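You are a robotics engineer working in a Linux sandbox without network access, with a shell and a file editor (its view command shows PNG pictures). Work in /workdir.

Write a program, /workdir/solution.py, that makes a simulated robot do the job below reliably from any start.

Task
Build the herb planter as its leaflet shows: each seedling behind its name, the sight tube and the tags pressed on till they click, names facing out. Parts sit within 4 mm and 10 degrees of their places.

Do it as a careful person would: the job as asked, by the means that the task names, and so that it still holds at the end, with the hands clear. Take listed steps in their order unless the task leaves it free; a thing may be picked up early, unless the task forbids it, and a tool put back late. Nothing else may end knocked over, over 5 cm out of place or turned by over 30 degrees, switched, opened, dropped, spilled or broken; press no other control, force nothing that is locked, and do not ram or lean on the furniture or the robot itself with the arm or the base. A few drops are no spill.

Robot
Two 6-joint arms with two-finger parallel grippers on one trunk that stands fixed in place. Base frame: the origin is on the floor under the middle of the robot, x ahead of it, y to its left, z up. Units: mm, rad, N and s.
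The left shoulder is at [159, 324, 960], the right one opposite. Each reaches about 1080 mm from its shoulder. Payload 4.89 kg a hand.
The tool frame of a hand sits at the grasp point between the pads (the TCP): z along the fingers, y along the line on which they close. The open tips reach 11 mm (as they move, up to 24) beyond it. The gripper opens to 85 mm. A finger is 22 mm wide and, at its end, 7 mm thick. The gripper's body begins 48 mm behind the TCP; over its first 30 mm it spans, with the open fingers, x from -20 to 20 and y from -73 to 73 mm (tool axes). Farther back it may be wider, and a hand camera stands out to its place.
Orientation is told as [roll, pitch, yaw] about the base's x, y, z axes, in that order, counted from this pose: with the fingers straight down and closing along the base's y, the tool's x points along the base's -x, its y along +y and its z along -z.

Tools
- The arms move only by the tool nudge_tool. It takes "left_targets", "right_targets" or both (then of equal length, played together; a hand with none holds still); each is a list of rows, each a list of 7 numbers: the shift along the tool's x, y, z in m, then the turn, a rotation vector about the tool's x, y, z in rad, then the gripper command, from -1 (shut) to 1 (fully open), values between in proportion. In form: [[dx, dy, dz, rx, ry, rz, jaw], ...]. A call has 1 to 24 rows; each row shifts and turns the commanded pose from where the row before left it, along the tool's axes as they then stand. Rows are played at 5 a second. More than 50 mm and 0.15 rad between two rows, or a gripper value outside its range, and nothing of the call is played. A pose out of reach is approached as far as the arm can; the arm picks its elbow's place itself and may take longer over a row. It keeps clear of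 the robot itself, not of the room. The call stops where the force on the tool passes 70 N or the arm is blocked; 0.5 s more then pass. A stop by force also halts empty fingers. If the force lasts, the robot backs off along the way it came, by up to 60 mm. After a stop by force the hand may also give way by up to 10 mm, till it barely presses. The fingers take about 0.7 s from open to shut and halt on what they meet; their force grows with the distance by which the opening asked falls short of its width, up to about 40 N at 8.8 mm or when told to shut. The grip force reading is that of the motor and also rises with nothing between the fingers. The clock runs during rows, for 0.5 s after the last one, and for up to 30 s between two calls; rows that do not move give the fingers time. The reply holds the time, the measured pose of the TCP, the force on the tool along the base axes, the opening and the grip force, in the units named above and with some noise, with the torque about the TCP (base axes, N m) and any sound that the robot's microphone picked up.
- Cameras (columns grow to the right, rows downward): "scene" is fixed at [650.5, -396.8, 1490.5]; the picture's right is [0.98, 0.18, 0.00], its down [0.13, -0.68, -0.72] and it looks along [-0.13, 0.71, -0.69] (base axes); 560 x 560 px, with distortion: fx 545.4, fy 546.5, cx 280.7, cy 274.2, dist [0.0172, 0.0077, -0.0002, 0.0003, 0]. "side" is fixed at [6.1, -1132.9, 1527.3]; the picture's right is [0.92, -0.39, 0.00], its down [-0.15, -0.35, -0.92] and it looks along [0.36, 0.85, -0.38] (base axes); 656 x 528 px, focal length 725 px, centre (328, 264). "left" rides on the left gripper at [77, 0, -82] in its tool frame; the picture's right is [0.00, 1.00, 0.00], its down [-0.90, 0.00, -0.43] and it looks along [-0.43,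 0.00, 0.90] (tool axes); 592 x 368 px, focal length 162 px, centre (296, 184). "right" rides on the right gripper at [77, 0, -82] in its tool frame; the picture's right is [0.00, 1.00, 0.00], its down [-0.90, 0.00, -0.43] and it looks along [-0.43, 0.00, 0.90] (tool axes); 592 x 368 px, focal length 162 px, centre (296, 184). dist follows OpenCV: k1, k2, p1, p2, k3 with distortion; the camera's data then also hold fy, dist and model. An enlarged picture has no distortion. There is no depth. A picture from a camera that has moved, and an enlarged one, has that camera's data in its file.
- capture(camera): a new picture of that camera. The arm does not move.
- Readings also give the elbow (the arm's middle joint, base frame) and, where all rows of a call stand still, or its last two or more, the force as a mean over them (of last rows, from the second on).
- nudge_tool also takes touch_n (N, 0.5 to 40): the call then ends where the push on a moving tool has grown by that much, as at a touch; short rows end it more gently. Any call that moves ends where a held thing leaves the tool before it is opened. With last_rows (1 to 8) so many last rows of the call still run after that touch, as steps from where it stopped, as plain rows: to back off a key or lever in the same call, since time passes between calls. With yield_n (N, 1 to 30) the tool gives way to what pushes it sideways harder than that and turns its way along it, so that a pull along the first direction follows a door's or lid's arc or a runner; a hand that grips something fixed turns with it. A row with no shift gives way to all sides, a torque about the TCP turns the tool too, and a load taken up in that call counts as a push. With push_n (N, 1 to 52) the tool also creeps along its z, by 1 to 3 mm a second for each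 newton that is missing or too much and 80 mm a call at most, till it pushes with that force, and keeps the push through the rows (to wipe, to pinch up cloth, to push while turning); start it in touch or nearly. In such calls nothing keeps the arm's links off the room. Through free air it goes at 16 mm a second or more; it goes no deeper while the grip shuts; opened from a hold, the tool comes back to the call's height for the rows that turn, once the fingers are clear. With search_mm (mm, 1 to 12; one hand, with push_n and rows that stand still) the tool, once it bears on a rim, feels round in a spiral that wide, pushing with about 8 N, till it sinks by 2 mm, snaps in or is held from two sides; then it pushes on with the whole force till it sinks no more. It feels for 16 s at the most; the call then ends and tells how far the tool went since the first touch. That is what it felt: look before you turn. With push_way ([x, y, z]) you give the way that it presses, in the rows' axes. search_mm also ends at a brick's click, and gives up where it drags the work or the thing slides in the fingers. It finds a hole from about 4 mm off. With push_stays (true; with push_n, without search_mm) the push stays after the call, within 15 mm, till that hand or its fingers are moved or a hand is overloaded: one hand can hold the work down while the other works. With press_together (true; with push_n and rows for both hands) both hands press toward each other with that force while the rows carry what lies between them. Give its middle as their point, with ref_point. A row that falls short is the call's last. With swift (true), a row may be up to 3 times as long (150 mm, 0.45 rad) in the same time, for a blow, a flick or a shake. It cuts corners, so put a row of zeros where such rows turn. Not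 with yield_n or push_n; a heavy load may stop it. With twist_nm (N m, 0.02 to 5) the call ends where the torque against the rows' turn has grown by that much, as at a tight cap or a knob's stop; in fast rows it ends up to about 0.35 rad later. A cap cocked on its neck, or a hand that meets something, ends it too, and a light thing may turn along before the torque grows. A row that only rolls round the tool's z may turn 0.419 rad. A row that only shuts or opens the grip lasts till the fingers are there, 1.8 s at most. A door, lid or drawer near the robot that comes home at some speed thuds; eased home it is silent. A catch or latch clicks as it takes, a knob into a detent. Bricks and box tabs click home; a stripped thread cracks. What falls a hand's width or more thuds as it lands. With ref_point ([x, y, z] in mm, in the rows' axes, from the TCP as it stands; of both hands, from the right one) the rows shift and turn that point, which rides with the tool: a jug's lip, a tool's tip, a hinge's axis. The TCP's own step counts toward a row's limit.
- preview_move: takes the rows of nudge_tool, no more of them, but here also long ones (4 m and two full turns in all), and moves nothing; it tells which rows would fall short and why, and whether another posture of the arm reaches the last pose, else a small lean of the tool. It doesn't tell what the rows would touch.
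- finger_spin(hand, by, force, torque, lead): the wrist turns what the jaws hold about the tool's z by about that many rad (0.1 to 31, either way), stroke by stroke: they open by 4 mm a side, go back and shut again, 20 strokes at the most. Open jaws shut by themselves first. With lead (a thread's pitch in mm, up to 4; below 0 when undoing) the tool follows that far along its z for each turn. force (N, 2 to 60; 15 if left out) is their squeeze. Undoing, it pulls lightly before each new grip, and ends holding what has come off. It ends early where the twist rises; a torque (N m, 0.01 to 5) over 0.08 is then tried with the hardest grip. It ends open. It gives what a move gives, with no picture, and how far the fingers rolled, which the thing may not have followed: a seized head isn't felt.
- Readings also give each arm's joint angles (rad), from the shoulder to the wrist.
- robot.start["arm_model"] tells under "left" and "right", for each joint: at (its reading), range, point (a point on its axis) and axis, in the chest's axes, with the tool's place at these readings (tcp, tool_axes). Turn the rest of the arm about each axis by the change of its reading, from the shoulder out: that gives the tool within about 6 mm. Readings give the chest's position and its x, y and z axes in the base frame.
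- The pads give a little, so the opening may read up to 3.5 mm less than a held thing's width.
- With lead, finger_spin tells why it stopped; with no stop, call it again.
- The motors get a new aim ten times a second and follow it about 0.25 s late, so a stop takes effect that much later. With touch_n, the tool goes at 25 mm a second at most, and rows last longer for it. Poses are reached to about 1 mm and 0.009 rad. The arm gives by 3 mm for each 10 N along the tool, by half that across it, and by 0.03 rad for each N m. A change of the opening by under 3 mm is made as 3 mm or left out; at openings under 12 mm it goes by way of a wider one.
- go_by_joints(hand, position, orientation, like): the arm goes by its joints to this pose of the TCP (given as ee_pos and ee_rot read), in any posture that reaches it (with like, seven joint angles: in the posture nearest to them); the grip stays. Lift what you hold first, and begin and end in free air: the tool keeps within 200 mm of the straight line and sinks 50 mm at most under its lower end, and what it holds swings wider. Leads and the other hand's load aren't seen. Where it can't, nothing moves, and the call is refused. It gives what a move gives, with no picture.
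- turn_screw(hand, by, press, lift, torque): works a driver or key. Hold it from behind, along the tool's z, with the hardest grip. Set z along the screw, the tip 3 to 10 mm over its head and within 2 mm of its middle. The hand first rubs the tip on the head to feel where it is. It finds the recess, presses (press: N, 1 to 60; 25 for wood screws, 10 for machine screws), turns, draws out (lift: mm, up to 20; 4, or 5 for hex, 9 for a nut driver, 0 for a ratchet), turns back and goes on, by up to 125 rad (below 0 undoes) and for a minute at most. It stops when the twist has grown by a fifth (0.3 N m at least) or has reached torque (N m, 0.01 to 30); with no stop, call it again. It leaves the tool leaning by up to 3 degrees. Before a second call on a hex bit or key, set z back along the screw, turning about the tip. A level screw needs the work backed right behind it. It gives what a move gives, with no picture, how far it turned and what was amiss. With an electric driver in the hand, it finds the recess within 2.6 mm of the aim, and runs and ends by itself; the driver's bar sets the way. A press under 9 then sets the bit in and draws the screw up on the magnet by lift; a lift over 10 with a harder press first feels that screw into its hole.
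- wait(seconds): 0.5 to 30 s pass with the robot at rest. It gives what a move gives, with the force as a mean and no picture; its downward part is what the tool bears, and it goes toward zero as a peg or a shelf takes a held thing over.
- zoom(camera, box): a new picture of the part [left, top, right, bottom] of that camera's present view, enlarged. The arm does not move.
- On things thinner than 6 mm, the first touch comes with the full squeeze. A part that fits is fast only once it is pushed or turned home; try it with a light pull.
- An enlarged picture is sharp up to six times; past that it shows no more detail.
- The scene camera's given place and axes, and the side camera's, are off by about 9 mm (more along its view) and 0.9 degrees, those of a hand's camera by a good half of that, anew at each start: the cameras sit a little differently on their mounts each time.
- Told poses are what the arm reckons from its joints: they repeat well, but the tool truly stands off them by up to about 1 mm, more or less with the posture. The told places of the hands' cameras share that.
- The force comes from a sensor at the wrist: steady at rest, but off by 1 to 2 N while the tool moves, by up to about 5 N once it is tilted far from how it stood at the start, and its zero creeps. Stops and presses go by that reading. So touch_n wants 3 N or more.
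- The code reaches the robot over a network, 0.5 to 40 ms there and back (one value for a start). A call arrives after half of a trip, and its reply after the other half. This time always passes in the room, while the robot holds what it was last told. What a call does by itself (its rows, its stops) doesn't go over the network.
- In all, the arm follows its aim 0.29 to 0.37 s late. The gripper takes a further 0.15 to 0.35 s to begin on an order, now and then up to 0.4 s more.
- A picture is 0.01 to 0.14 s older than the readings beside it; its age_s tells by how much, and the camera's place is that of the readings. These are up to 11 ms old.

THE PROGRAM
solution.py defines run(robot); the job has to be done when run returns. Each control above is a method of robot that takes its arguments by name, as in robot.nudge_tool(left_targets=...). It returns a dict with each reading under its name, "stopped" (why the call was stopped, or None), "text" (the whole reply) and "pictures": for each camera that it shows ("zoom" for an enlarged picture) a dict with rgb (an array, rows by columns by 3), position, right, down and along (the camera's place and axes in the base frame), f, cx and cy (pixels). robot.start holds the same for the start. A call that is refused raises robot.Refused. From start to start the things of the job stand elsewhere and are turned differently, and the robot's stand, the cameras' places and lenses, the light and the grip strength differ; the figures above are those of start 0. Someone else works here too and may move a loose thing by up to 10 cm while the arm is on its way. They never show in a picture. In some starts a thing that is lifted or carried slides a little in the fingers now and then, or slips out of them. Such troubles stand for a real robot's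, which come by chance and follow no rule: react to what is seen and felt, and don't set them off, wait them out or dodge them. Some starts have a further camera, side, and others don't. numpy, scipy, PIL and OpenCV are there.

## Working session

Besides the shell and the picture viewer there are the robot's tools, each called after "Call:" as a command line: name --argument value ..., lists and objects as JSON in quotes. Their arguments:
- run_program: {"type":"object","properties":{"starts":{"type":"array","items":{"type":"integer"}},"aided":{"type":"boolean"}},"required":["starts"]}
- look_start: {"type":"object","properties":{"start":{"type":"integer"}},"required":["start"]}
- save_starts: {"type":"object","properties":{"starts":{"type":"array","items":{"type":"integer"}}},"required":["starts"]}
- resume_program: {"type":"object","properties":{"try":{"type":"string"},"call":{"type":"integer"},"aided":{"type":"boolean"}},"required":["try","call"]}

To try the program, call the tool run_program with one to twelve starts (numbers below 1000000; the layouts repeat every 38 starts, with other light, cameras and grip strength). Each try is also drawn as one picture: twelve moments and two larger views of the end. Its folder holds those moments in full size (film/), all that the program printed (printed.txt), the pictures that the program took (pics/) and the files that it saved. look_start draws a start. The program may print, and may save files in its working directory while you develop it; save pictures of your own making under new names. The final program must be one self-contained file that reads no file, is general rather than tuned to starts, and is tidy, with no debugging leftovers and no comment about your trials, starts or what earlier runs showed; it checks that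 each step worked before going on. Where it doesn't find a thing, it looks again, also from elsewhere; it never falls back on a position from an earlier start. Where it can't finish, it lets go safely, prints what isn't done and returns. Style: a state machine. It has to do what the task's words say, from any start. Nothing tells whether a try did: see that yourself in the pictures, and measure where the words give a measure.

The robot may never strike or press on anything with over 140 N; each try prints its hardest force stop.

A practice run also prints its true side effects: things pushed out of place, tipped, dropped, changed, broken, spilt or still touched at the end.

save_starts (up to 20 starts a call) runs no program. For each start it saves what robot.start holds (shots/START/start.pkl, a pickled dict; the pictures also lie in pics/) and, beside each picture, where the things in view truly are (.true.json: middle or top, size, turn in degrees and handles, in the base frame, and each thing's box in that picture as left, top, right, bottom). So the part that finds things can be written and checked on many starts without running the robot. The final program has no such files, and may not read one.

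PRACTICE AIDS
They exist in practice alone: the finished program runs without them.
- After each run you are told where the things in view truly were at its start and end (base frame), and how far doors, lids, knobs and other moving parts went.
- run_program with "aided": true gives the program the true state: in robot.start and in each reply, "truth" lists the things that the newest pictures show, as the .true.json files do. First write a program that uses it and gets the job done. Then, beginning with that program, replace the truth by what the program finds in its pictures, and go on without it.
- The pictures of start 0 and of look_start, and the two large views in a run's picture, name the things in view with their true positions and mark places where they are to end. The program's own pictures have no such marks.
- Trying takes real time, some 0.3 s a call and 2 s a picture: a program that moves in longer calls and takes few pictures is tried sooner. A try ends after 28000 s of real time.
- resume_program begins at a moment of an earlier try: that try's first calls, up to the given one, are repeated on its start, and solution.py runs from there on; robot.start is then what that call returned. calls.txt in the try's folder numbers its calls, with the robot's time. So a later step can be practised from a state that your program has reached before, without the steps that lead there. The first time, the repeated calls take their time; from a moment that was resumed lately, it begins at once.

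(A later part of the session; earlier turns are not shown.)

```bash
cd /workdir && cat src/c_vision.py
```

```text
# -------------------------------------------------------------------- seeing

def ramp(value, zero, one):
    return np.clip((value - zero) / (one - zero), 0, 1)


# How much a pixel looks like a colour, from log(R/G), log(B/G) and the log of its
# brightness, all taken relative to the table top.
COLOURS = {
    "teal": lambda r, b, l: ramp(r, -0.03, -0.12) * ramp(b, -0.42, -0.28) * ramp(b, 0.6, 0.4),
    "green": lambda r, b, l: ramp(r, -0.04, -0.16) * ramp(b, -0.2, -0.36),
    "wood": lambda r, b, l: ramp(b, -0.16, -0.28) * ramp(b, -0.72, -0.58) * ramp(r, 0.03, 0.1) * ramp(r, 0.55, 0.42)
    * ramp(l, -1.7, -1.2),
    "yellow": lambda r, b, l: ramp(b, -0.48, -0.64) * ramp(r, -0.12, 0) * ramp(r, 0.5, 0.38) * ramp(l, -2.3, -1.8),
    "purple": lambda r, b, l: ramp(r, 0.13, 0.27) * ramp(b, 0.04, 0.18) * ramp(l, -2.4, -1.9),
    "clay": lambda r, b, l: ramp(r, 0.38, 0.58) * ramp(b, 0.05, -0.2),
    "red": lambda r, b, l: ramp(r, 0.35, 0.7) * ramp(b + 0.1 * r, -0.36, -0.22) * ramp(b, 0.25, 0.1),
    "dark": lambda r, b, l: ramp(l, -0.7, -1.25) * ramp(r, -0.16, -0.02) * ramp(r, 0.55, 0.38),
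    "pale": lambda r, b, l: ramp(np.abs(r - 0.04), 0.2, 0.12) * ramp(np.abs(b), 0.27, 0.17) * ramp(l, -1.2, -0.85),
    "print": lambda r, b, l: np.max([ramp(l, -0.8, -1.2), ramp(r, -0.03, -0.15), ramp(b, -0.2, -0.4)], 0),
}
SEEN = 0.4      # a part is there if this share of its edges shows


def sample(image, pixels):
    """Bilinear samples of an image at an array of (column, row) places."""
    flat = pixels.reshape(-1, 2).astype(np.float32)
    padded = np.vstack([flat, np.zeros((-len(flat) % 512, 2), np.float32)]).reshape(-1, 512, 2)
    values = cv2.remap(image, padded, None, cv2.INTER_LINEAR, borderMode=cv2.BORDER_REPLICATE)
    return values.reshape(-1, *image.shape[2:])[:len(flat)].reshape(pixels.shape[:-1] + image.shape[2:])


class Camera:
    """What is learnt about the hand camera: its place on the mount and its colour cast."""

    def __init__(self):
        self.mount = np.eye(4)
        self.white = np.ones(3)


class View:
    """One picture of the hand camera."""

    def __init__(self, picture, camera, opening):
        self.camera, self.opening = camera, opening
        self.rgb = cv2.GaussianBlur(picture["rgb"].astype(np.float32), (0, 0), 0.7)
        self.size = np.array(self.rgb.shape[1::-1])
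        self.focus, self.centre = picture["f"], np.array([picture["cx"], picture["cy"]]) - 0.5
        self.told = shift(*picture["position"])
        axes = np.stack([picture["right"], picture["down"], picture["along"]], 1)
        self.told[:3, :3] = Rotation.from_matrix(axes).as_matrix()
        self.tool = self.told @ inverse(CAMERA_IN_TOOL)
        self.tints, self.fingers = {}, None

    def log(self):
        return np.log(cv2.GaussianBlur(self.rgb, (0, 0), 0.5) / self.camera.white + 0.04).astype(np.float32)

    @property
    def pose(self):
        return self.told @ self.camera.mount

    def project(self, points):
        """The pixels of points and how many pixels a millimetre takes there."""
        local = apply(inverse(self.pose), points)
        scale = self.focus / np.maximum(local[..., 2], 5.0)
        return local[..., :2] * scale[..., None] + self.centre, scale

    def ground(self, pixels, level):
        """Where the rays of pixels meet a level."""
        pose = self.pose
        rays = np.c_[(pixels - self.centre) / self.focus, np.ones(len(pixels))] @ pose[:3, :3].T
        return pose[:3, 3] + rays * ((level - pose[2, 3]) / np.minimum(rays[:, 2:], -1e-3))

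    def tint(self, colour):
        if colour not in self.tints:
            red, green, blue = self.log.transpose(2, 0, 1)
            self.tints[colour] = COLOURS[colour](red - green, blue - green, np.log(np.exp(self.log).mean(2)))
        return self.tints[colour]

    def cover(self, solids, grow=0.0):
        """A mask of convex solids, each given by its vertices, grown by some millimetres."""
        mask = np.zeros(self.rgb.shape[:2], np.uint8)
        for vertices in solids:
            pixels, scale = self.project(vertices)
            if scale.min() < self.focus / 6:
                hull = cv2.convexHull(np.round(np.clip(pixels, -9000, 9000)).astype(np.int32))
                cv2.fillConvexPoly(mask, hull, 1)
                if grow:
                    cv2.polylines(mask, [hull], True, 1, int(np.clip(2 * grow * scale.min(), 1, 60)))
        return mask

    def shows(self, pixels):
        """Which pixels lie in the picture, clear of the fingers."""
        if self.fingers is None:
            self.fingers = self.cover([apply(self.tool, solid) for solid in hand_solids(self.opening)], 1.0)
        inside = ((pixels > 3) & (pixels < self.size - 4)).all(-1)
        index = np.clip(np.round(pixels), 0, self.size - 1).astype(int)
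        return inside & (self.fingers[index[..., 1], index[..., 0]] == 0)

    def sees(self, points, others):
        """Which points have none of some parts between them and the camera."""
        toward = self.pose[:3, 3] - points
        toward /= np.linalg.norm(toward, axis=1, keepdims=True)
        rays = (points[:, None] + np.arange(4, 170, 4.0)[:, None] * toward[:, None]).reshape(-1, 3)
        hit = np.zeros(len(rays), bool)
        for other in others:
            near = ((rays - other.middle) ** 2).sum(1) < (other.shape.extent + 2) ** 2
            if near.any():
                hit[near] |= other.gap(rays[near]) < 1.2
        return ~hit.reshape(len(points), -1).any(1)


def trace(view, vertices, pose, spacing):
    """Points along the outline of a convex solid, in its own frame, and their outward normals in the picture."""
    pixels, scale = view.project(apply(pose, vertices))
    start = cv2.convexHull(pixels.astype(np.float32), returnPoints=False)[:, 0]
    end = np.roll(start, -1)
    sides = pixels[end] - pixels[start]
    lengths = np.maximum(np.linalg.norm(sides, axis=1), 1e-9)
    way = np.r_[0, np.cumsum(lengths)]
    marks = np.linspace(0, way[-1], int(np.clip(way[-1] / max(spacing * scale.mean(), 2), 16, 300)), endpoint=False)
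    side = np.searchsorted(way, marks, "right") - 1
    share = ((marks - way[side]) / lengths[side])[:, None]
    normals = sides[side][:, ::-1] * (1, -1) / lengths[side][:, None]
    return vertices[start[side]] * (1 - share) + vertices[end[side]] * share, normals


def outlines(view, shape, pose, spacing, rims=False, others=()):
    """The visible edges of a shape, as a list of (points, normals, colour inside or None)."""
    edges = []
    eye = apply(inverse(pose), view.pose[:3, 3])
    sources = [(piece, piece.vertices) for piece in shape.pieces if piece.colour]
    if rims:
        sources += [(None, rim) for rim in shape.rims if eye[2] > rim[0, 2] + 20]
    for piece, vertices in sources:
        points, normals = trace(view, vertices, pose, spacing)
        keep = np.ones(len(points), bool)
        pixels = view.project(apply(pose, points))[0]
        for other in shape.pieces:
            in_front = np.linalg.norm(other.vertices.mean(0) - eye) < np.linalg.norm(vertices.mean(0) - eye)
            if other is not piece and (other.colour == piece.colour or in_front if piece else other is FOLIAGE):
                hull = cv2.convexHull(view.project(apply(pose, other.vertices))[0].astype(np.float32))[:, 0]
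                sides = np.roll(hull, -1, 0) - hull
                offsets = pixels[:, None] - hull
                depth = (sides[:, 0] * offsets[..., 1] - sides[:, 1] * offsets[..., 0])
                keep &= (depth / np.maximum(np.linalg.norm(sides, axis=1), 1e-9)).min(1) < -1.5
        screens = [*others, Part("trough", pose)] if shape is SHAPES["trough"] and not piece else others
        keep &= ((pixels > -60) & (pixels < view.size + 60)).all(1) | (not rims)
        if len(screens) and keep.any():
            keep[keep] = view.sees(apply(pose, points[keep]), screens)
        if keep.any():
            colour = piece.colour if piece and piece.colour in COLOURS else None
            edges.append((points[keep], normals[keep], colour))
    return edges


def match(view, shape, pose, offsets, slack, others=()):
    """How well the shape's outline borders its colour when shifted by each offset; nan where it isn't in view."""
    total, seen, count = np.zeros(len(offsets)), np.zeros(len(offsets)), 0
    for points, normals, colour in outlines(view, shape, pose, max(3.0, shape.extent / 12), False, others):
        if colour:
            pixels, scale = view.project(apply(pose, points) + offsets[:, None])
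            step = normals * np.maximum(slack * scale, 1.5)[..., None]
            inner = normals * np.maximum(min(slack, 2.2) * scale, 1.5)[..., None] if shape.extent < 100 else step
            visible = view.shows(pixels + step) & view.shows(pixels - inner)
            tint = view.tint(colour)
            total += ((sample(tint, pixels - inner) - sample(tint, pixels + step)) * visible).sum(1)
            seen += visible.sum(1)
            count += len(points)
    score = total / np.maximum(seen, 1)
    if len(shape.holes) and not len(others):
        pixels = view.project(apply(pose, shape.holes) + offsets[:, None])[0]
        score -= (sample(view.tint(shape.colour), pixels) * view.shows(pixels)).mean(1) / 2
    return np.where(seen > max(0.4 * count, 6), score, np.nan)


def edge_count(view, shape, pose, offsets, slack, spacing, others=()):
    """For each offset: how many points on the shape's edges lie on an edge in the picture, and how many are in view."""
    total, seen = np.zeros(len(offsets)), np.zeros(len(offsets))
    for points, normals, colour in outlines(view, shape, pose, spacing, True, others):
        pixels, scale = view.project(apply(pose, points) + offsets[:, None])
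        step = normals * np.maximum(slack * scale, 1.2)[..., None]
        visible = view.shows(pixels + step) & view.shows(pixels - step)
        jump = sample(view.log, pixels + step) - sample(view.log, pixels - step)
        edge = ramp(np.linalg.norm(jump, axis=2), 0.08, shape.contrast)
        if colour:
            inside = sample(view.tint(colour), pixels - 2.5 * step)
            if colour == "dark":        # a glossy black may shine, but stays darker than the table
                inside = np.maximum(inside, ramp(jump.mean(2), 0.25, 0.5))
            edge *= 0.2 + 0.8 * inside
        total += (edge * visible).sum(1)
        seen += visible.sum(1)
    return total, seen


def sharpness(view, shape, pose, offsets, slack, others=()):
    """Like match, but finer: the share of all of the shape's edges that lie on an edge in the picture."""
    total, seen = edge_count(view, shape, pose, offsets, slack, min(3.0, shape.extent / 15), others)
    return np.where(seen >= 12, total / np.maximum(seen, max(0.8 * seen.max(), 1)), np.nan)


def grid(radius, step):
    line = np.arange(-round(radius / step), round(radius / step) + 1) * step
    return np.array([(x, y, 0.0) for x in line for y in line])


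def search(views, shape, poses, offsets, slack, others=()):
    """The best of some poses, each tried at all offsets, and its score: the mean of its best views."""
    best = (-1.0, poses[0])
    for pose in poses:
        scores = np.array([(match if slack > 1 else sharpness)(view, shape, pose, offsets, slack, others) for view in views])
        ranked = -np.sort(-scores, 0)[:3]
        count = np.isfinite(ranked).sum(0)
        doubt = np.where(count < min(2, len(views)), 0.15, 0.0)
        score = np.nansum(ranked, 0) / np.maximum(count, 1) - doubt
        index = score.argmax()
        if score[index] > best[0]:
            best = (score[index], shift(*offsets[index]) @ pose)
    return best


def evidence(views, part, others=(), slack=0.8):
    """The share of a part's edges that the pictures show where its pose puts them."""
    return search(views, part.shape, [part.pose], np.zeros((1, 3)), slack, others)[0]


def confirm(views, part, others):
    """Whether a part is seen at its pose. Other things' edges can look like a wick's, so its colour counts too."""
    part.score = evidence(views, part, others)
    if part.score <= SEEN or part.kind != "wick":
        return part.score > SEEN
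    points, shades = 0.7 * part.outline + 0.3 * part.middle, []
    for view in views:
        pixels = view.project(points)[0]
        shades += list(sample(view.tint("dark"), pixels)[view.shows(pixels) & view.sees(points, others)])
    return sum(shades) > 0.3 * len(shades)


def hidden(view, part, others):
    """Whether much of a part lies behind other parts or the fingers, or beyond the picture."""
    whole = sum(len(points) for points, _, _ in outlines(view, part.shape, part.pose, 1.5))
    clear = outlines(view, part.shape, part.pose, 1.5, False, [other for other in others if other is not part])
    return sum(view.shows(view.project(apply(part.pose, points))[0]).sum() for points, _, _ in clear) < 0.4 * whole


def find_edges(view, part, reach, others):
    """Pairs each outline point with the clearest edge within reach mm across it."""
    found = []
    spacing, others = min(2.5, part.shape.extent / 25), [other for other in others if other is not part]
    for points, normals, colour in outlines(view, part.shape, part.pose, spacing, reach <= 1.5, others):
        pixels, scale = view.project(apply(part.pose, points))
        margin = normals * (0.6 * scale[:, None] + 1)
        keep = view.shows(pixels + margin) & view.shows(pixels - margin)
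        if keep.sum() < 3 or (colour is None and reach > 1.5):
            continue
        points, normals, pixels, scale = points[keep], normals[keep], pixels[keep], scale[keep]
        half = int(np.clip(2 * reach * np.median(scale), 3, 90))
        steps = np.arange(-half - 6, half + 7) / 2
        line = pixels[:, None] + normals[:, None] * steps[:, None]
        profile = sample(view.rgb, line) / view.camera.white
        slope = np.linalg.norm(profile[:, 8:-4] - profile[:, 4:-8], axis=2)
        contrast = slope / (np.linalg.norm(profile[:, 8:-4] + profile[:, 4:-8], axis=2) / 2 + 0.15)
        border = np.ones(slope.shape)
        if colour:
            tint = sample(view.tint(colour), line)
            border = np.clip(tint[:, :-12] - tint[:, 12:] if reach > 1.5 else 0.3 + tint[:, :-12], 0.02, 1)
        peak = np.zeros(slope.shape, bool)
        peak[:, 1:-1] = (slope[:, 1:-1] >= slope[:, :-2]) & (slope[:, 1:-1] > slope[:, 2:])
        merit = np.sqrt(contrast) * border * peak * view.shows(line[:, 6:-6]) * (1 - 0.3 * np.abs(steps[6:-6]) / steps[-7])
        rows, index = np.arange(len(points)), np.clip(merit.argmax(1), 1, slope.shape[1] - 2)
        before, top, after = (slope[rows, index + k] for k in (-1, 0, 1))
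        fine = np.clip((before - after) / (2 * np.minimum(before - 2 * top + after, -1e-6)), -0.5, 0.5)
        targets = pixels + normals * (steps[6:-6][index] + fine / 2)[:, None]
        weights = ramp(contrast[rows, index], 0.025, 0.12) * ramp(border[rows, index], 0.05, 0.5) * (merit.max(1) > 0)
        found.append((points, normals, targets, weights, np.full(len(points), colour is not None)))
    return [np.concatenate(column) for column in zip(*found)]


def fit(views, parts, place, spread, reaches, others=()):
    """Fits outlines to edges. place(x) sets the poses from the unknowns x, whose likely sizes are spread.

    Returns x and the share of the coloured outline that lies on an edge in the end."""
    spread = np.asarray(spread, float)
    x, share = np.zeros(len(spread)), 0.0
    place(x)
    for reach in reaches:
        pairs = [(view, part, find_edges(view, part, reach, others)) for view in views for part in parts]
        pairs = [pair for pair in pairs if pair[2]]
        if not pairs:
            return x, 0.0
        weights, coloured = (np.concatenate([edges[k] for _, _, edges in pairs]) for k in (3, 4))

        def errors(values):
            place(values)
            rows = []
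            for view, part, (points, normals, targets, _, _) in pairs:
                pixels, scale = view.project(apply(part.pose, points))
                rows.append(((pixels - targets) * normals).sum(1) / scale)
            return np.concatenate(rows)

        error = errors(x)
        slopes = np.stack([(errors(x + 1e-3 * spread * e) - error) / 1e-3 for e in np.eye(len(x))], 1)
        change = np.zeros(len(x))
        for width in reach * np.array([1.0, 0.6, 0.4, 0.25, 0.25]):
            trust = 0.5 * weights / (1 + ((error + slopes @ change) / width) ** 2) ** 2
            weighted = slopes.T * trust
            change = -np.linalg.solve(weighted @ slopes + np.eye(len(x)), weighted @ error + x / spread)
        x = x + change * spread
        share = float(((np.abs(errors(x)) < 0.7) & (weights > 0.3))[coloured].mean()) if coloured.any() else 0.0
    return x, share


def turn_about(part, pose, dx, dy, dz=0.0, yaw=0.0, roll=0.0, pitch=0.0):
    """A pose shifted along the base's axes and turned about them through the part's middle."""
    middle = apply(pose, part.shape.middle)
    return shift(*(middle + (dx, dy, dz))) @ spin(roll, pitch, yaw) @ shift(*-middle) @ pose


def refine(views, part, others=(), reaches=(3, 2, 1.2, 1.0), rise=0.01, tilt=1e-6):
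    """Fits a resting part's place and heading, and its height and slant as far as it may rise and tilt."""
    start = part.pose

    def place(x):
        part.pose = turn_about(part, start, *x)

    turns = not (part.shape.round and part.upright)
    fit(views, [part], place, (10, 10, rise, 0.3 if turns else 1e-6, tilt, tilt), reaches, others)


def calibrate(views, camera, parts, level):
    """Finds the camera's place on its mount and the table's height from views of the same parts."""
    starts = [part.pose for part in parts]

    def place(x):
        camera.mount = shift(*x[:3]) @ spin(*x[3:6])
        for k, (part, start) in enumerate(zip(parts, starts)):
            dx, dy, yaw = x[7 + 3 * k:10 + 3 * k]
            part.pose = turn_about(part, start, dx, dy, x[6], yaw)

    spread = [6] * 3 + [0.015] * 3 + [3] + [20, 20, 0.1] * len(parts)
    x, share = fit(views, parts, place, spread, (20, 14, 9, 6, 4, 2.5, 1.5, 1.2, 1.0, 1.0), parts)
    return level + x[6], share


def track(views, part, others, radius=8, turn=10, rise=0.01):
    """Finds a part again close to where it is thought to be; tells whether it is there."""
    others = [other for other in others if other is not part]
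    count = 0 if part.shape.round and part.upright else int(np.ceil(rad(turn) * part.shape.extent / 1.5))
    poses = [turn_about(part, part.pose, 0, 0, 0, rad(turn) * k / max(count, 1)) for k in range(-count, count + 1)]
    found = Part(part.kind, search(views, part.shape, poses, grid(radius, 0.8), 0.8, others)[1])
    refine(views, found, others, (1.3, 1.0, 0.8), rise)
    there = confirm(views, found, others)
    part.pose, part.score = found.pose if there else part.pose, found.score
    return there


def plug_shows(view, seedling, others):
    """Whether the top of a seedling's plug is seen where its pose puts it, under its leaves."""
    offsets = np.array([(x, y, z) for x in (-0.8, 0, 0.8) for y in (-0.8, 0, 0.8) for z in (-2, 0, 1.5)])
    others = [other for other in others if other is not seedling]
    total, seen = edge_count(view, seedling.shape, seedling.pose, offsets, 0.8, 1.0, others)
    seedling.score = (total / np.maximum(seen, 12)).max()
    return seedling.score > 0.5 and foliage([view], seedling).max() > 0.12


def in_hand(view, part, held, others):
    """Where a part sits in the fingers, as its pose in the tool's frame; None if that isn't seen.

    It was last known at held, and may have slid or swung between the pads since; the less, the likelier."""
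    tool, found = view.tool, Part(part.kind, None)
    if part.kind == "wick":
        found.shape = part.shape.squeezed(held[1, :3], view.opening + 0.25)
    others = [other for other in others if other is not part]
    pivot = tool @ shift(z=tip_reach(view.opening) - 8)
    down = np.cross(tool[:3, 1], np.cross(-UP, tool[:3, 1]))
    slides = np.array([(side, across, depth) for side in (0, -0.7, 0.7) for across in np.arange(-2.4, 2.5, 0.8)
                       for depth in np.arange(-4.8, 15, 0.8)])
    offsets = slides @ [tool[:3, 1], np.cross(tool[:3, 1], down), down]
    expected = max(edge_count(view, found.shape, tool @ held, np.zeros((1, 3)), 0.5, 1.5, others)[1][0], 25)

    def place(x):
        found.pose = shift(z=x[0]) @ pivot @ shift(x[1], x[2]) @ spin(*x[3:]) @ inverse(pivot) @ start

    for swings in ((0, 2, 4, 7, 10, 14, 19), range(22, 70, 4)):
        best, start = -np.inf, None
        for angle in {*swings, *(-swing for swing in swings)}:
            pose = pivot @ spin(y=rad(angle)) @ inverse(pivot) @ tool @ held
            total, seen = edge_count(view, found.shape, pose, offsets, 0.5, 1.5, others)
            change = np.linalg.norm(slides * (1, 2.5, 1), axis=1) + 0.7 * abs(angle)
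            merits = total / np.maximum(seen, 0.9 * expected) - 0.045 * np.sqrt(change)
            if merits.max() > best:
                best, start = merits.max(), shift(*offsets[merits.argmax()]) @ pose
        fit([view], [found], place, (1.5, 0.25, 0.7, 0.002, 0.02, 0.002), (1.3, 1.0, 0.8), others)
        there, part.score = confirm([view], found, others), found.score
        if there and part.score > (0.7 if swings[0] else 0.53):
            return inverse(tool) @ found.pose
    return None


def lettering(view, tag, others):
    """Which face of a tag the camera sees, -1 or 1 along its y, and how much of it is white print (None if hidden)."""
    face = np.sign(apply(inverse(tag.pose), view.pose[:3, 3])[1])
    x, z = np.meshgrid(np.arange(-18, 18, 0.3), np.arange(18, 30, 0.3))
    points = apply(tag.pose, np.stack([x, np.full(x.shape, 2.3 * face), z], -1))
    pixels = view.project(points)[0]
    weakest = (sample(view.rgb, pixels) / view.camera.white).min(-1).astype(np.float32) + 0.05
    ground = cv2.morphologyEx(weakest, cv2.MORPH_OPEN, np.ones((13, 13)))
    seen = view.shows(pixels) & view.sees(points.reshape(-1, 3), [p for p in others if p is not tag]).reshape(x.shape)
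    return face, float((weakest / ground > 1.3)[seen].mean()) if seen.mean() > 0.5 else None
```

```bash
cd /workdir && cat src/d_survey.py
```

```text
# ------------------------------------------------------------- the work place

NEXT_DOOR = 692.0   # this far from the table's left edge, beyond a tape, another kit begins
SHEET = Block(None, (-3, 300), (-212, 212), (-5, 1))
SHEET_STAND = Block(None, (15, 200), (-212, 212), (0, 12))
SHEET_SLOPE = spin(y=rad(-62))
SHAPES["leaflet"] = Shape([    # the planter from above, its shelf, and the planter from the front
    Flat("print", (36, -191), (82, -191), (82, -11), (36, -11)),
    Flat("print", (12, -146), (36, -146), (36, -19), (12, -19)),
    Flat("print", (62, 162), (75, 150), (58, 40), (27, 41), (14, 50), (14, 82), (25, 160)),
], round_=False)


class Room:
    """The table, the walls behind and beside it, the leaflet on its stand, and the kit next door."""

    def __init__(self, front, left, level):
        self.front, self.left, self.level = front, left, level
        self.leaflet = shift(front + 400, left - 345, level)    # the middle of its lower edge
        self.leaflet_home = self.leaflet                        # where it stood at first
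        self.headroom = 78.0                                    # the height kept over the other kit
        self.width = 700.0                                      # of the part of the table that is searched

    def with_leaflet_slid(self, way):
        other = copy.copy(self)
        other.leaflet = self.leaflet @ shift(y=way)
        return other

    def leaflet_gap(self, points):
        local = apply(inverse(self.leaflet), points)
        return np.minimum(SHEET.distance(apply(inverse(SHEET_SLOPE), local)), SHEET_STAND.distance(local))

    def distance(self, points):
        x, y, z = points.T
        beyond = y - self.left + NEXT_DOOR
        ahead = apply(inverse(self.leaflet_home @ SHEET_SLOPE), points)[:, 2]
        corners = [(x - 215, z - 810, 0 * x),                               # the robot's stand
                   (beyond, z - self.level - self.headroom, 0 * x),         # the other kit
                   (beyond + 25, z - self.level - 280, ahead - 20)]         # its leaflet
        return np.min([*np.linalg.norm(np.maximum(corners, 0), axis=1), self.leaflet_gap(points),
                       self.left + 12 - y, self.front + 680 - x], 0)

    def holds(self, points, margin=0.0):
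        """Which points lie over the kit's part of the table, off the leaflet."""
        points = np.atleast_2d(points)
        x, y = points[:, 0] - self.front, self.left - points[:, 1]
        local = apply(inverse(self.leaflet), points)
        under_leaflet = (local[:, 0] > -margin) & (np.abs(local[:, 1]) < 205 + margin)
        return (x > margin) & (x < 580 - margin) & (y > margin) & (y < self.width - margin) & ~under_leaflet

    def in_sight(self, view, point):
        """Whether a point is in a picture, and not behind the leaflet."""
        return view.shows(view.project(point)[0]) and self.leaflet_gap(np.linspace(point, view.pose[:3, 3], 80)[4:]).min() > 0


def plan_view(view, image, xs, ys, level):
    """An image as it lies on a level, rows along x and columns along y; nan where it isn't seen."""
    x, y = np.meshgrid(xs, ys, indexing="ij")
    pixels = view.project(np.stack([x, y, np.full(x.shape, level)], -1))[0]
    seen = view.shows(pixels)
    values = sample(image, pixels)
    return np.where(seen if values.ndim == 2 else seen[..., None], values, np.nan)


def table_colour(views, xs, ys, level):
    """The colour that most of a patch of the table has in some pictures."""
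    return np.nanmedian(np.reshape([plan_view(view, view.rgb, xs, ys, level) for view in views], (-1, 3)), 0)


def find_table(view, level):
    """The table's front and left edges, from its wooden border."""
    xs, ys = np.arange(200, 900, 2.0), np.arange(-200, 950, 2.0)
    wood = np.nan_to_num(plan_view(view, view.tint("wood"), xs, ys, level))
    pale = np.nan_to_num(plan_view(view, view.tint("pale"), xs, ys, level))
    ahead = (ys > -100) & (ys < 480)
    border, inside = wood[:, ahead].mean(1), pale[:, ahead].mean(1)
    rows = range(8, len(xs) - 130)
    merits = [border[i - 6:i].mean() + inside[i:i + 20].mean() - inside[i - 6:i].mean() for i in rows]
    row = rows[int(np.argmax(merits))]
    border = wood[row:row + 130].mean(0)
    columns = range(int(np.searchsorted(ys, 400)), len(ys) - 8)
    contrasts = [border[i:i + 5].mean() - border[i - 8:i - 1].mean() for i in columns]
    column = columns[int(np.argmax(contrasts))]
    if max(merits) < 0.9 or max(contrasts) < 0.15:
        return None
    return Room(xs[row] - 15, ys[column] + 14, level)


def find_leaflet(views, room):
    """Places the leaflet by the drawings along its lower edge; tells whether they were seen."""
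    poses = [room.leaflet @ spin(z=rad(a)) @ SHEET_SLOPE for a in range(-6, 7, 2)]
    score, pose = search(views, SHAPES["leaflet"], poses, grid(90, 5), 4.0)
    sheet = Part("leaflet", pose)
    refine(views, sheet, (), (6, 4, 2.5, 1.6))
    if score > 0.24:
        room.leaflet = sheet.pose @ inverse(SHEET_SLOPE)
    return score > 0.24


def seeds(views, room, colour, height, size):
    """Places on the table where a patch of a colour, at least size mm thick, is seen."""
    places = []
    for view in views:
        scale = view.focus / (view.pose[2, 3] - room.level)
        mask = (view.tint(colour) > 0.5).astype(np.uint8)
        depth = cv2.distanceTransform(mask, cv2.DIST_L2, 3)
        window = int(12 * scale) * 2 + 1
        tops = (depth >= ndimage.maximum_filter(depth, window)) & (depth > size * scale / 2)
        pixels = np.argwhere(tops)[:, ::-1].astype(float)
        pixels = pixels[view.shows(pixels)]
        points = view.ground(pixels, room.level + height)
        places += list(points[room.holds(points, -10)])
    kept = []
    for place in places:
        if all(np.linalg.norm(place - other) > 12 for other in kept):
            kept.append(place)
    return kept


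def find_board(views, room, kind, heights=(0,)):
    """The trough or the deck: the biggest patch of its colour, then its outline, either way round.

    With more heights than one it may lie on other things, and aslant."""
    shape, free = SHAPES[kind], {"rise": 20, "tilt": 0.2} if len(heights) > 1 else {}
    xs, ys = room.front + np.arange(18, 400, 3.0), room.left - np.arange(18, 690, 3.0)
    level = room.level + np.mean(heights) + shape.middle[2]
    layers = np.nan_to_num([plan_view(view, view.tint(shape.colour), xs, ys, level) for view in views])
    mask = ndimage.binary_closing(layers.max(0) > 0.8, iterations=2)
    mask = ndimage.binary_opening(ndimage.binary_fill_holes(mask), iterations=4)
    labels, count = ndimage.label(mask)
    if not count:
        return None
    cells = np.argwhere(labels == 1 + np.bincount(labels.ravel())[1:].argmax())
    points = np.c_[xs[cells[:, 0]], ys[cells[:, 1]]]
    x, y = points.mean(0)
    yaw = heading(np.linalg.svd(points - (x, y), full_matrices=False)[2][0])
    ways = []
    for half, height in itertools.product((0, np.pi), heights):
        poses = [shape.resting(x, y, room.level + height, yaw + half + rad(a)) for a in (-6, -3, 0, 3, 6)]
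        score, pose = search(views, shape, poses, grid(32, 4), 5.0)
        way = Part(kind, pose)
        refine(views, way, (), (14, 9) * bool(free) + (6, 4, 2.5, 1.3, 1.0), **free)
        way.score = evidence(views, way, (), 5.0) + evidence(views, way)
        if score > 0.25 and way.score > 0.7:
            ways.append(way)
    return max(ways, key=lambda way: way.score, default=None)


def attitudes(shape, place, level, lying):
    """The poses that a part may rest in at a place: standing, or on its side."""
    if not lying:
        return [shape.resting(*place[:2], level, yaw) for yaw in ([0] if shape.round else np.arange(12) * np.pi / 12)]
    return [shape.resting(*place[:2], level, yaw, tip) for yaw in np.arange(18) * np.pi / 9 for tip in shape.lying]


def locate(views, room, kind, place, lying, radius=21):
    """The best fitting part of a kind near a place."""
    shape = SHAPES[kind]
    near = [view for view in views if room.in_sight(view, np.array([*place[:2], room.level + 15]))]
    if not near:
        return None
    score, pose = search(near, shape, attitudes(shape, place, room.level, lying), grid(radius, 3), 2.5)
    if score < 0.25:
        return None
    part = Part(kind, pose)
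    turns = (0,) if shape.round and not lying else (-8, -4, 0, 4, 8)
    poses = [turn_about(part, pose, 0, 0, 0, rad(a)) for a in turns]
    part.score, part.pose = search(near, shape, poses, grid(3, 1), 1.6)
    return part


def foliage(views, part):
    """How much purple leaf, green, and broad green leaf a seedling shows, as shares of its crown's outline."""
    shares = []
    for view in views:
        crown = apply(part.pose, np.vstack([circle(13, 72), circle(15, 98)]))
        pixels, scale = view.project(crown)
        if view.shows(pixels).mean() > 0.9:
            zone = view.cover([crown]) > 0
            green = (view.tint("green") > 0.5).astype(np.uint8)
            lit = green & (view.rgb[..., 1] > 0.5 * view.camera.white[1])
            shares.append([view.tint("purple")[zone].mean(), green[zone].mean(), lit[zone].mean()])
    return np.median(shares, 0) if shares else np.zeros(3)


SEEDS = {"wick": (13, 10), "tube": (20, 4), "float": (50, 3), "pot": (35, 8), "seedling": (28, 12), "tag": (12, 3)}


def find_parts(views, room, wanted, fixed):
    """Looks for the wanted numbers of parts of each kind, off the fixed parts."""
    def candidates(kind, lying):
        family = "seedling" if kind in HERBS else kind.split()[-1]
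        height, size = SEEDS[family]
        places = seeds(views, room, SHAPES[kind].colour, min(height, 15) if lying else height, size)
        places = [p for p in places if all(other.distance(p[None])[0] > 0 for other in fixed)]
        if lying:
            places = [p for p in places if all(other.score < 0.7 or other.distance(p[None])[0] > 3 for other in taken)]
        parts = [locate(views, room, kind, place, lying, 30 if family in ("seedling", "float", "pot") else 21)
                 for place in places]
        return [part for part in parts if part and part.score > 0.42 and room.holds(part.middle)[0]]

    def choose(pool):
        chosen, left = [], dict(counts)
        for part in sorted(pool, key=lambda p: -p.score):
            core = apply(part.pose, part.shape.solid * (0.6, 0.6, 1))
            if left[part.kind] and all(other.distance(core).min() > 0 and np.linalg.norm(other.middle - part.middle) > 20
                                       for other in chosen + list(fixed)):
                chosen.append(part)
                left[part.kind] -= 1
        return chosen

    herbs = [herb for herb in HERBS if wanted.get(herb)]
    counts = {kind: count for kind, count in wanted.items() if count and kind not in HERBS and kind != "deck"}
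    if herbs:
        counts[herbs[0]] = len(herbs)
    pool = [part for kind in counts for part in candidates(kind, False)]
    taken = choose(pool)
    for kind, count in counts.items():
        if sum(part.kind == kind and part.score > 0.7 for part in taken) < count or kind in TAGS + ("tube",):
            pool += candidates(kind, True)
    taken = choose(pool)
    for part in taken:
        refine(views, part, taken + list(fixed))
    name_seedlings(views, [part for part in taken if part.kind in HERBS], herbs)
    return taken


def colour_clouds(views, room, colour, radius, place, others):
    """Clouds of points near a place, round each of which the pictures show a ball of a colour that no known part has."""
    steps = np.arange(-92, 93, 4.0)
    cells = np.stack(np.meshgrid(place[0] + steps, place[1] + steps, room.level + np.arange(3, 130, 4.0), indexing="ij"), -1)
    known = [apply(part.pose, piece.vertices) for part in others for piece in part.shape.pieces if piece.colour == colour]
    votes = np.zeros(cells.shape[:3])
    for view in views:
        patches = ndimage.binary_fill_holes((view.tint(colour) > 0.4) & (view.cover(known, 1.0) == 0))
        pixels, scale = view.project(cells)
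        depth = sample(cv2.distanceTransform(patches.astype(np.uint8), cv2.DIST_L2, 3), pixels) / scale
        votes += view.shows(pixels) * np.minimum(depth / radius, 1)
    inside = votes > 0.5 * len(views) - 0.4
    if not inside.any():
        return []
    inside[inside] = np.min([part.gap(cells[inside], True) for part in others], 0) > 0
    labels, count = ndimage.label(inside)
    clouds = [labels == 1 + index for index in np.argsort(-ndimage.maximum(votes, labels, np.arange(count) + 1))[:5]]
    return [cells[cloud][np.argsort(-votes[cloud])[:300]] for cloud in clouds]


def find_fallen(views, room, kind, place, others):
    """A part in any attitude near a place, on the table or on other parts; or None."""
    shape = SHAPES[kind]
    core = shape.pieces[0]
    centre = shift(z=-(core.low + core.high) / 2)
    slants = np.arccos(np.linspace(1, -1, 90))
    poses = [spin(z=2.4 * k) @ spin(x=slant) @ spin(z=roll) @ centre for k, slant in enumerate(slants)
             for roll in ([0] if shape.round else np.arange(6) * np.pi / 6)]
    found = []
    for cloud in colour_clouds(views, room, core.colour, 0.7 * core.radius, place, others):
        middle = cloud.mean(0)
        guesses = [search(views, shape, [shift(*middle) @ pose], cloud - middle, 2.5) for pose in poses]
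        for score, pose in sorted(guesses, key=lambda guess: -guess[0])[:6]:
            part = Part(kind, pose)
            refine(views, part, others, (6, 4, 2.5, 1.5, 1.2, 1.0), 10, 0.3)
            part.score = (evidence(views, part, others) + evidence(views, part, others, 1.6)) / 2
            inner = 0.7 * part.outline + 0.3 * part.middle
            if part.score > 0.5 and inner[:, 2].min() > room.level and min(other.gap(inner).min() for other in others) > 0:
                found.append(part)
    part = max(found, key=lambda part: part.score, default=None)
    if part:
        up = part.pose[2, :2]       # as with any part on its side, y is to point upward
        part.pose = part.pose @ spin(z=heading(up) - np.pi / 2 if shape.round else np.pi * (up[1] < 0))
    return part


def name_seedlings(views, seedlings, herbs):
    """Basil is purple, coriander has broad light leaves and chives have thin dark ones."""
    merits = []
    for seedling in seedlings:
        purple, green, broad = foliage(views, seedling)
        merits.append({"basil": 2 * purple - green, "coriander": green / 2 + 2 * (broad - 0.2),
                       "chive": green / 2 - 2 * (broad - 0.2)})
    names = max(itertools.permutations(herbs, len(seedlings)), key=lambda order: sum(m[h] for m, h in zip(merits, order)))
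    for seedling, name in zip(seedlings, names):
        seedling.kind = name
```

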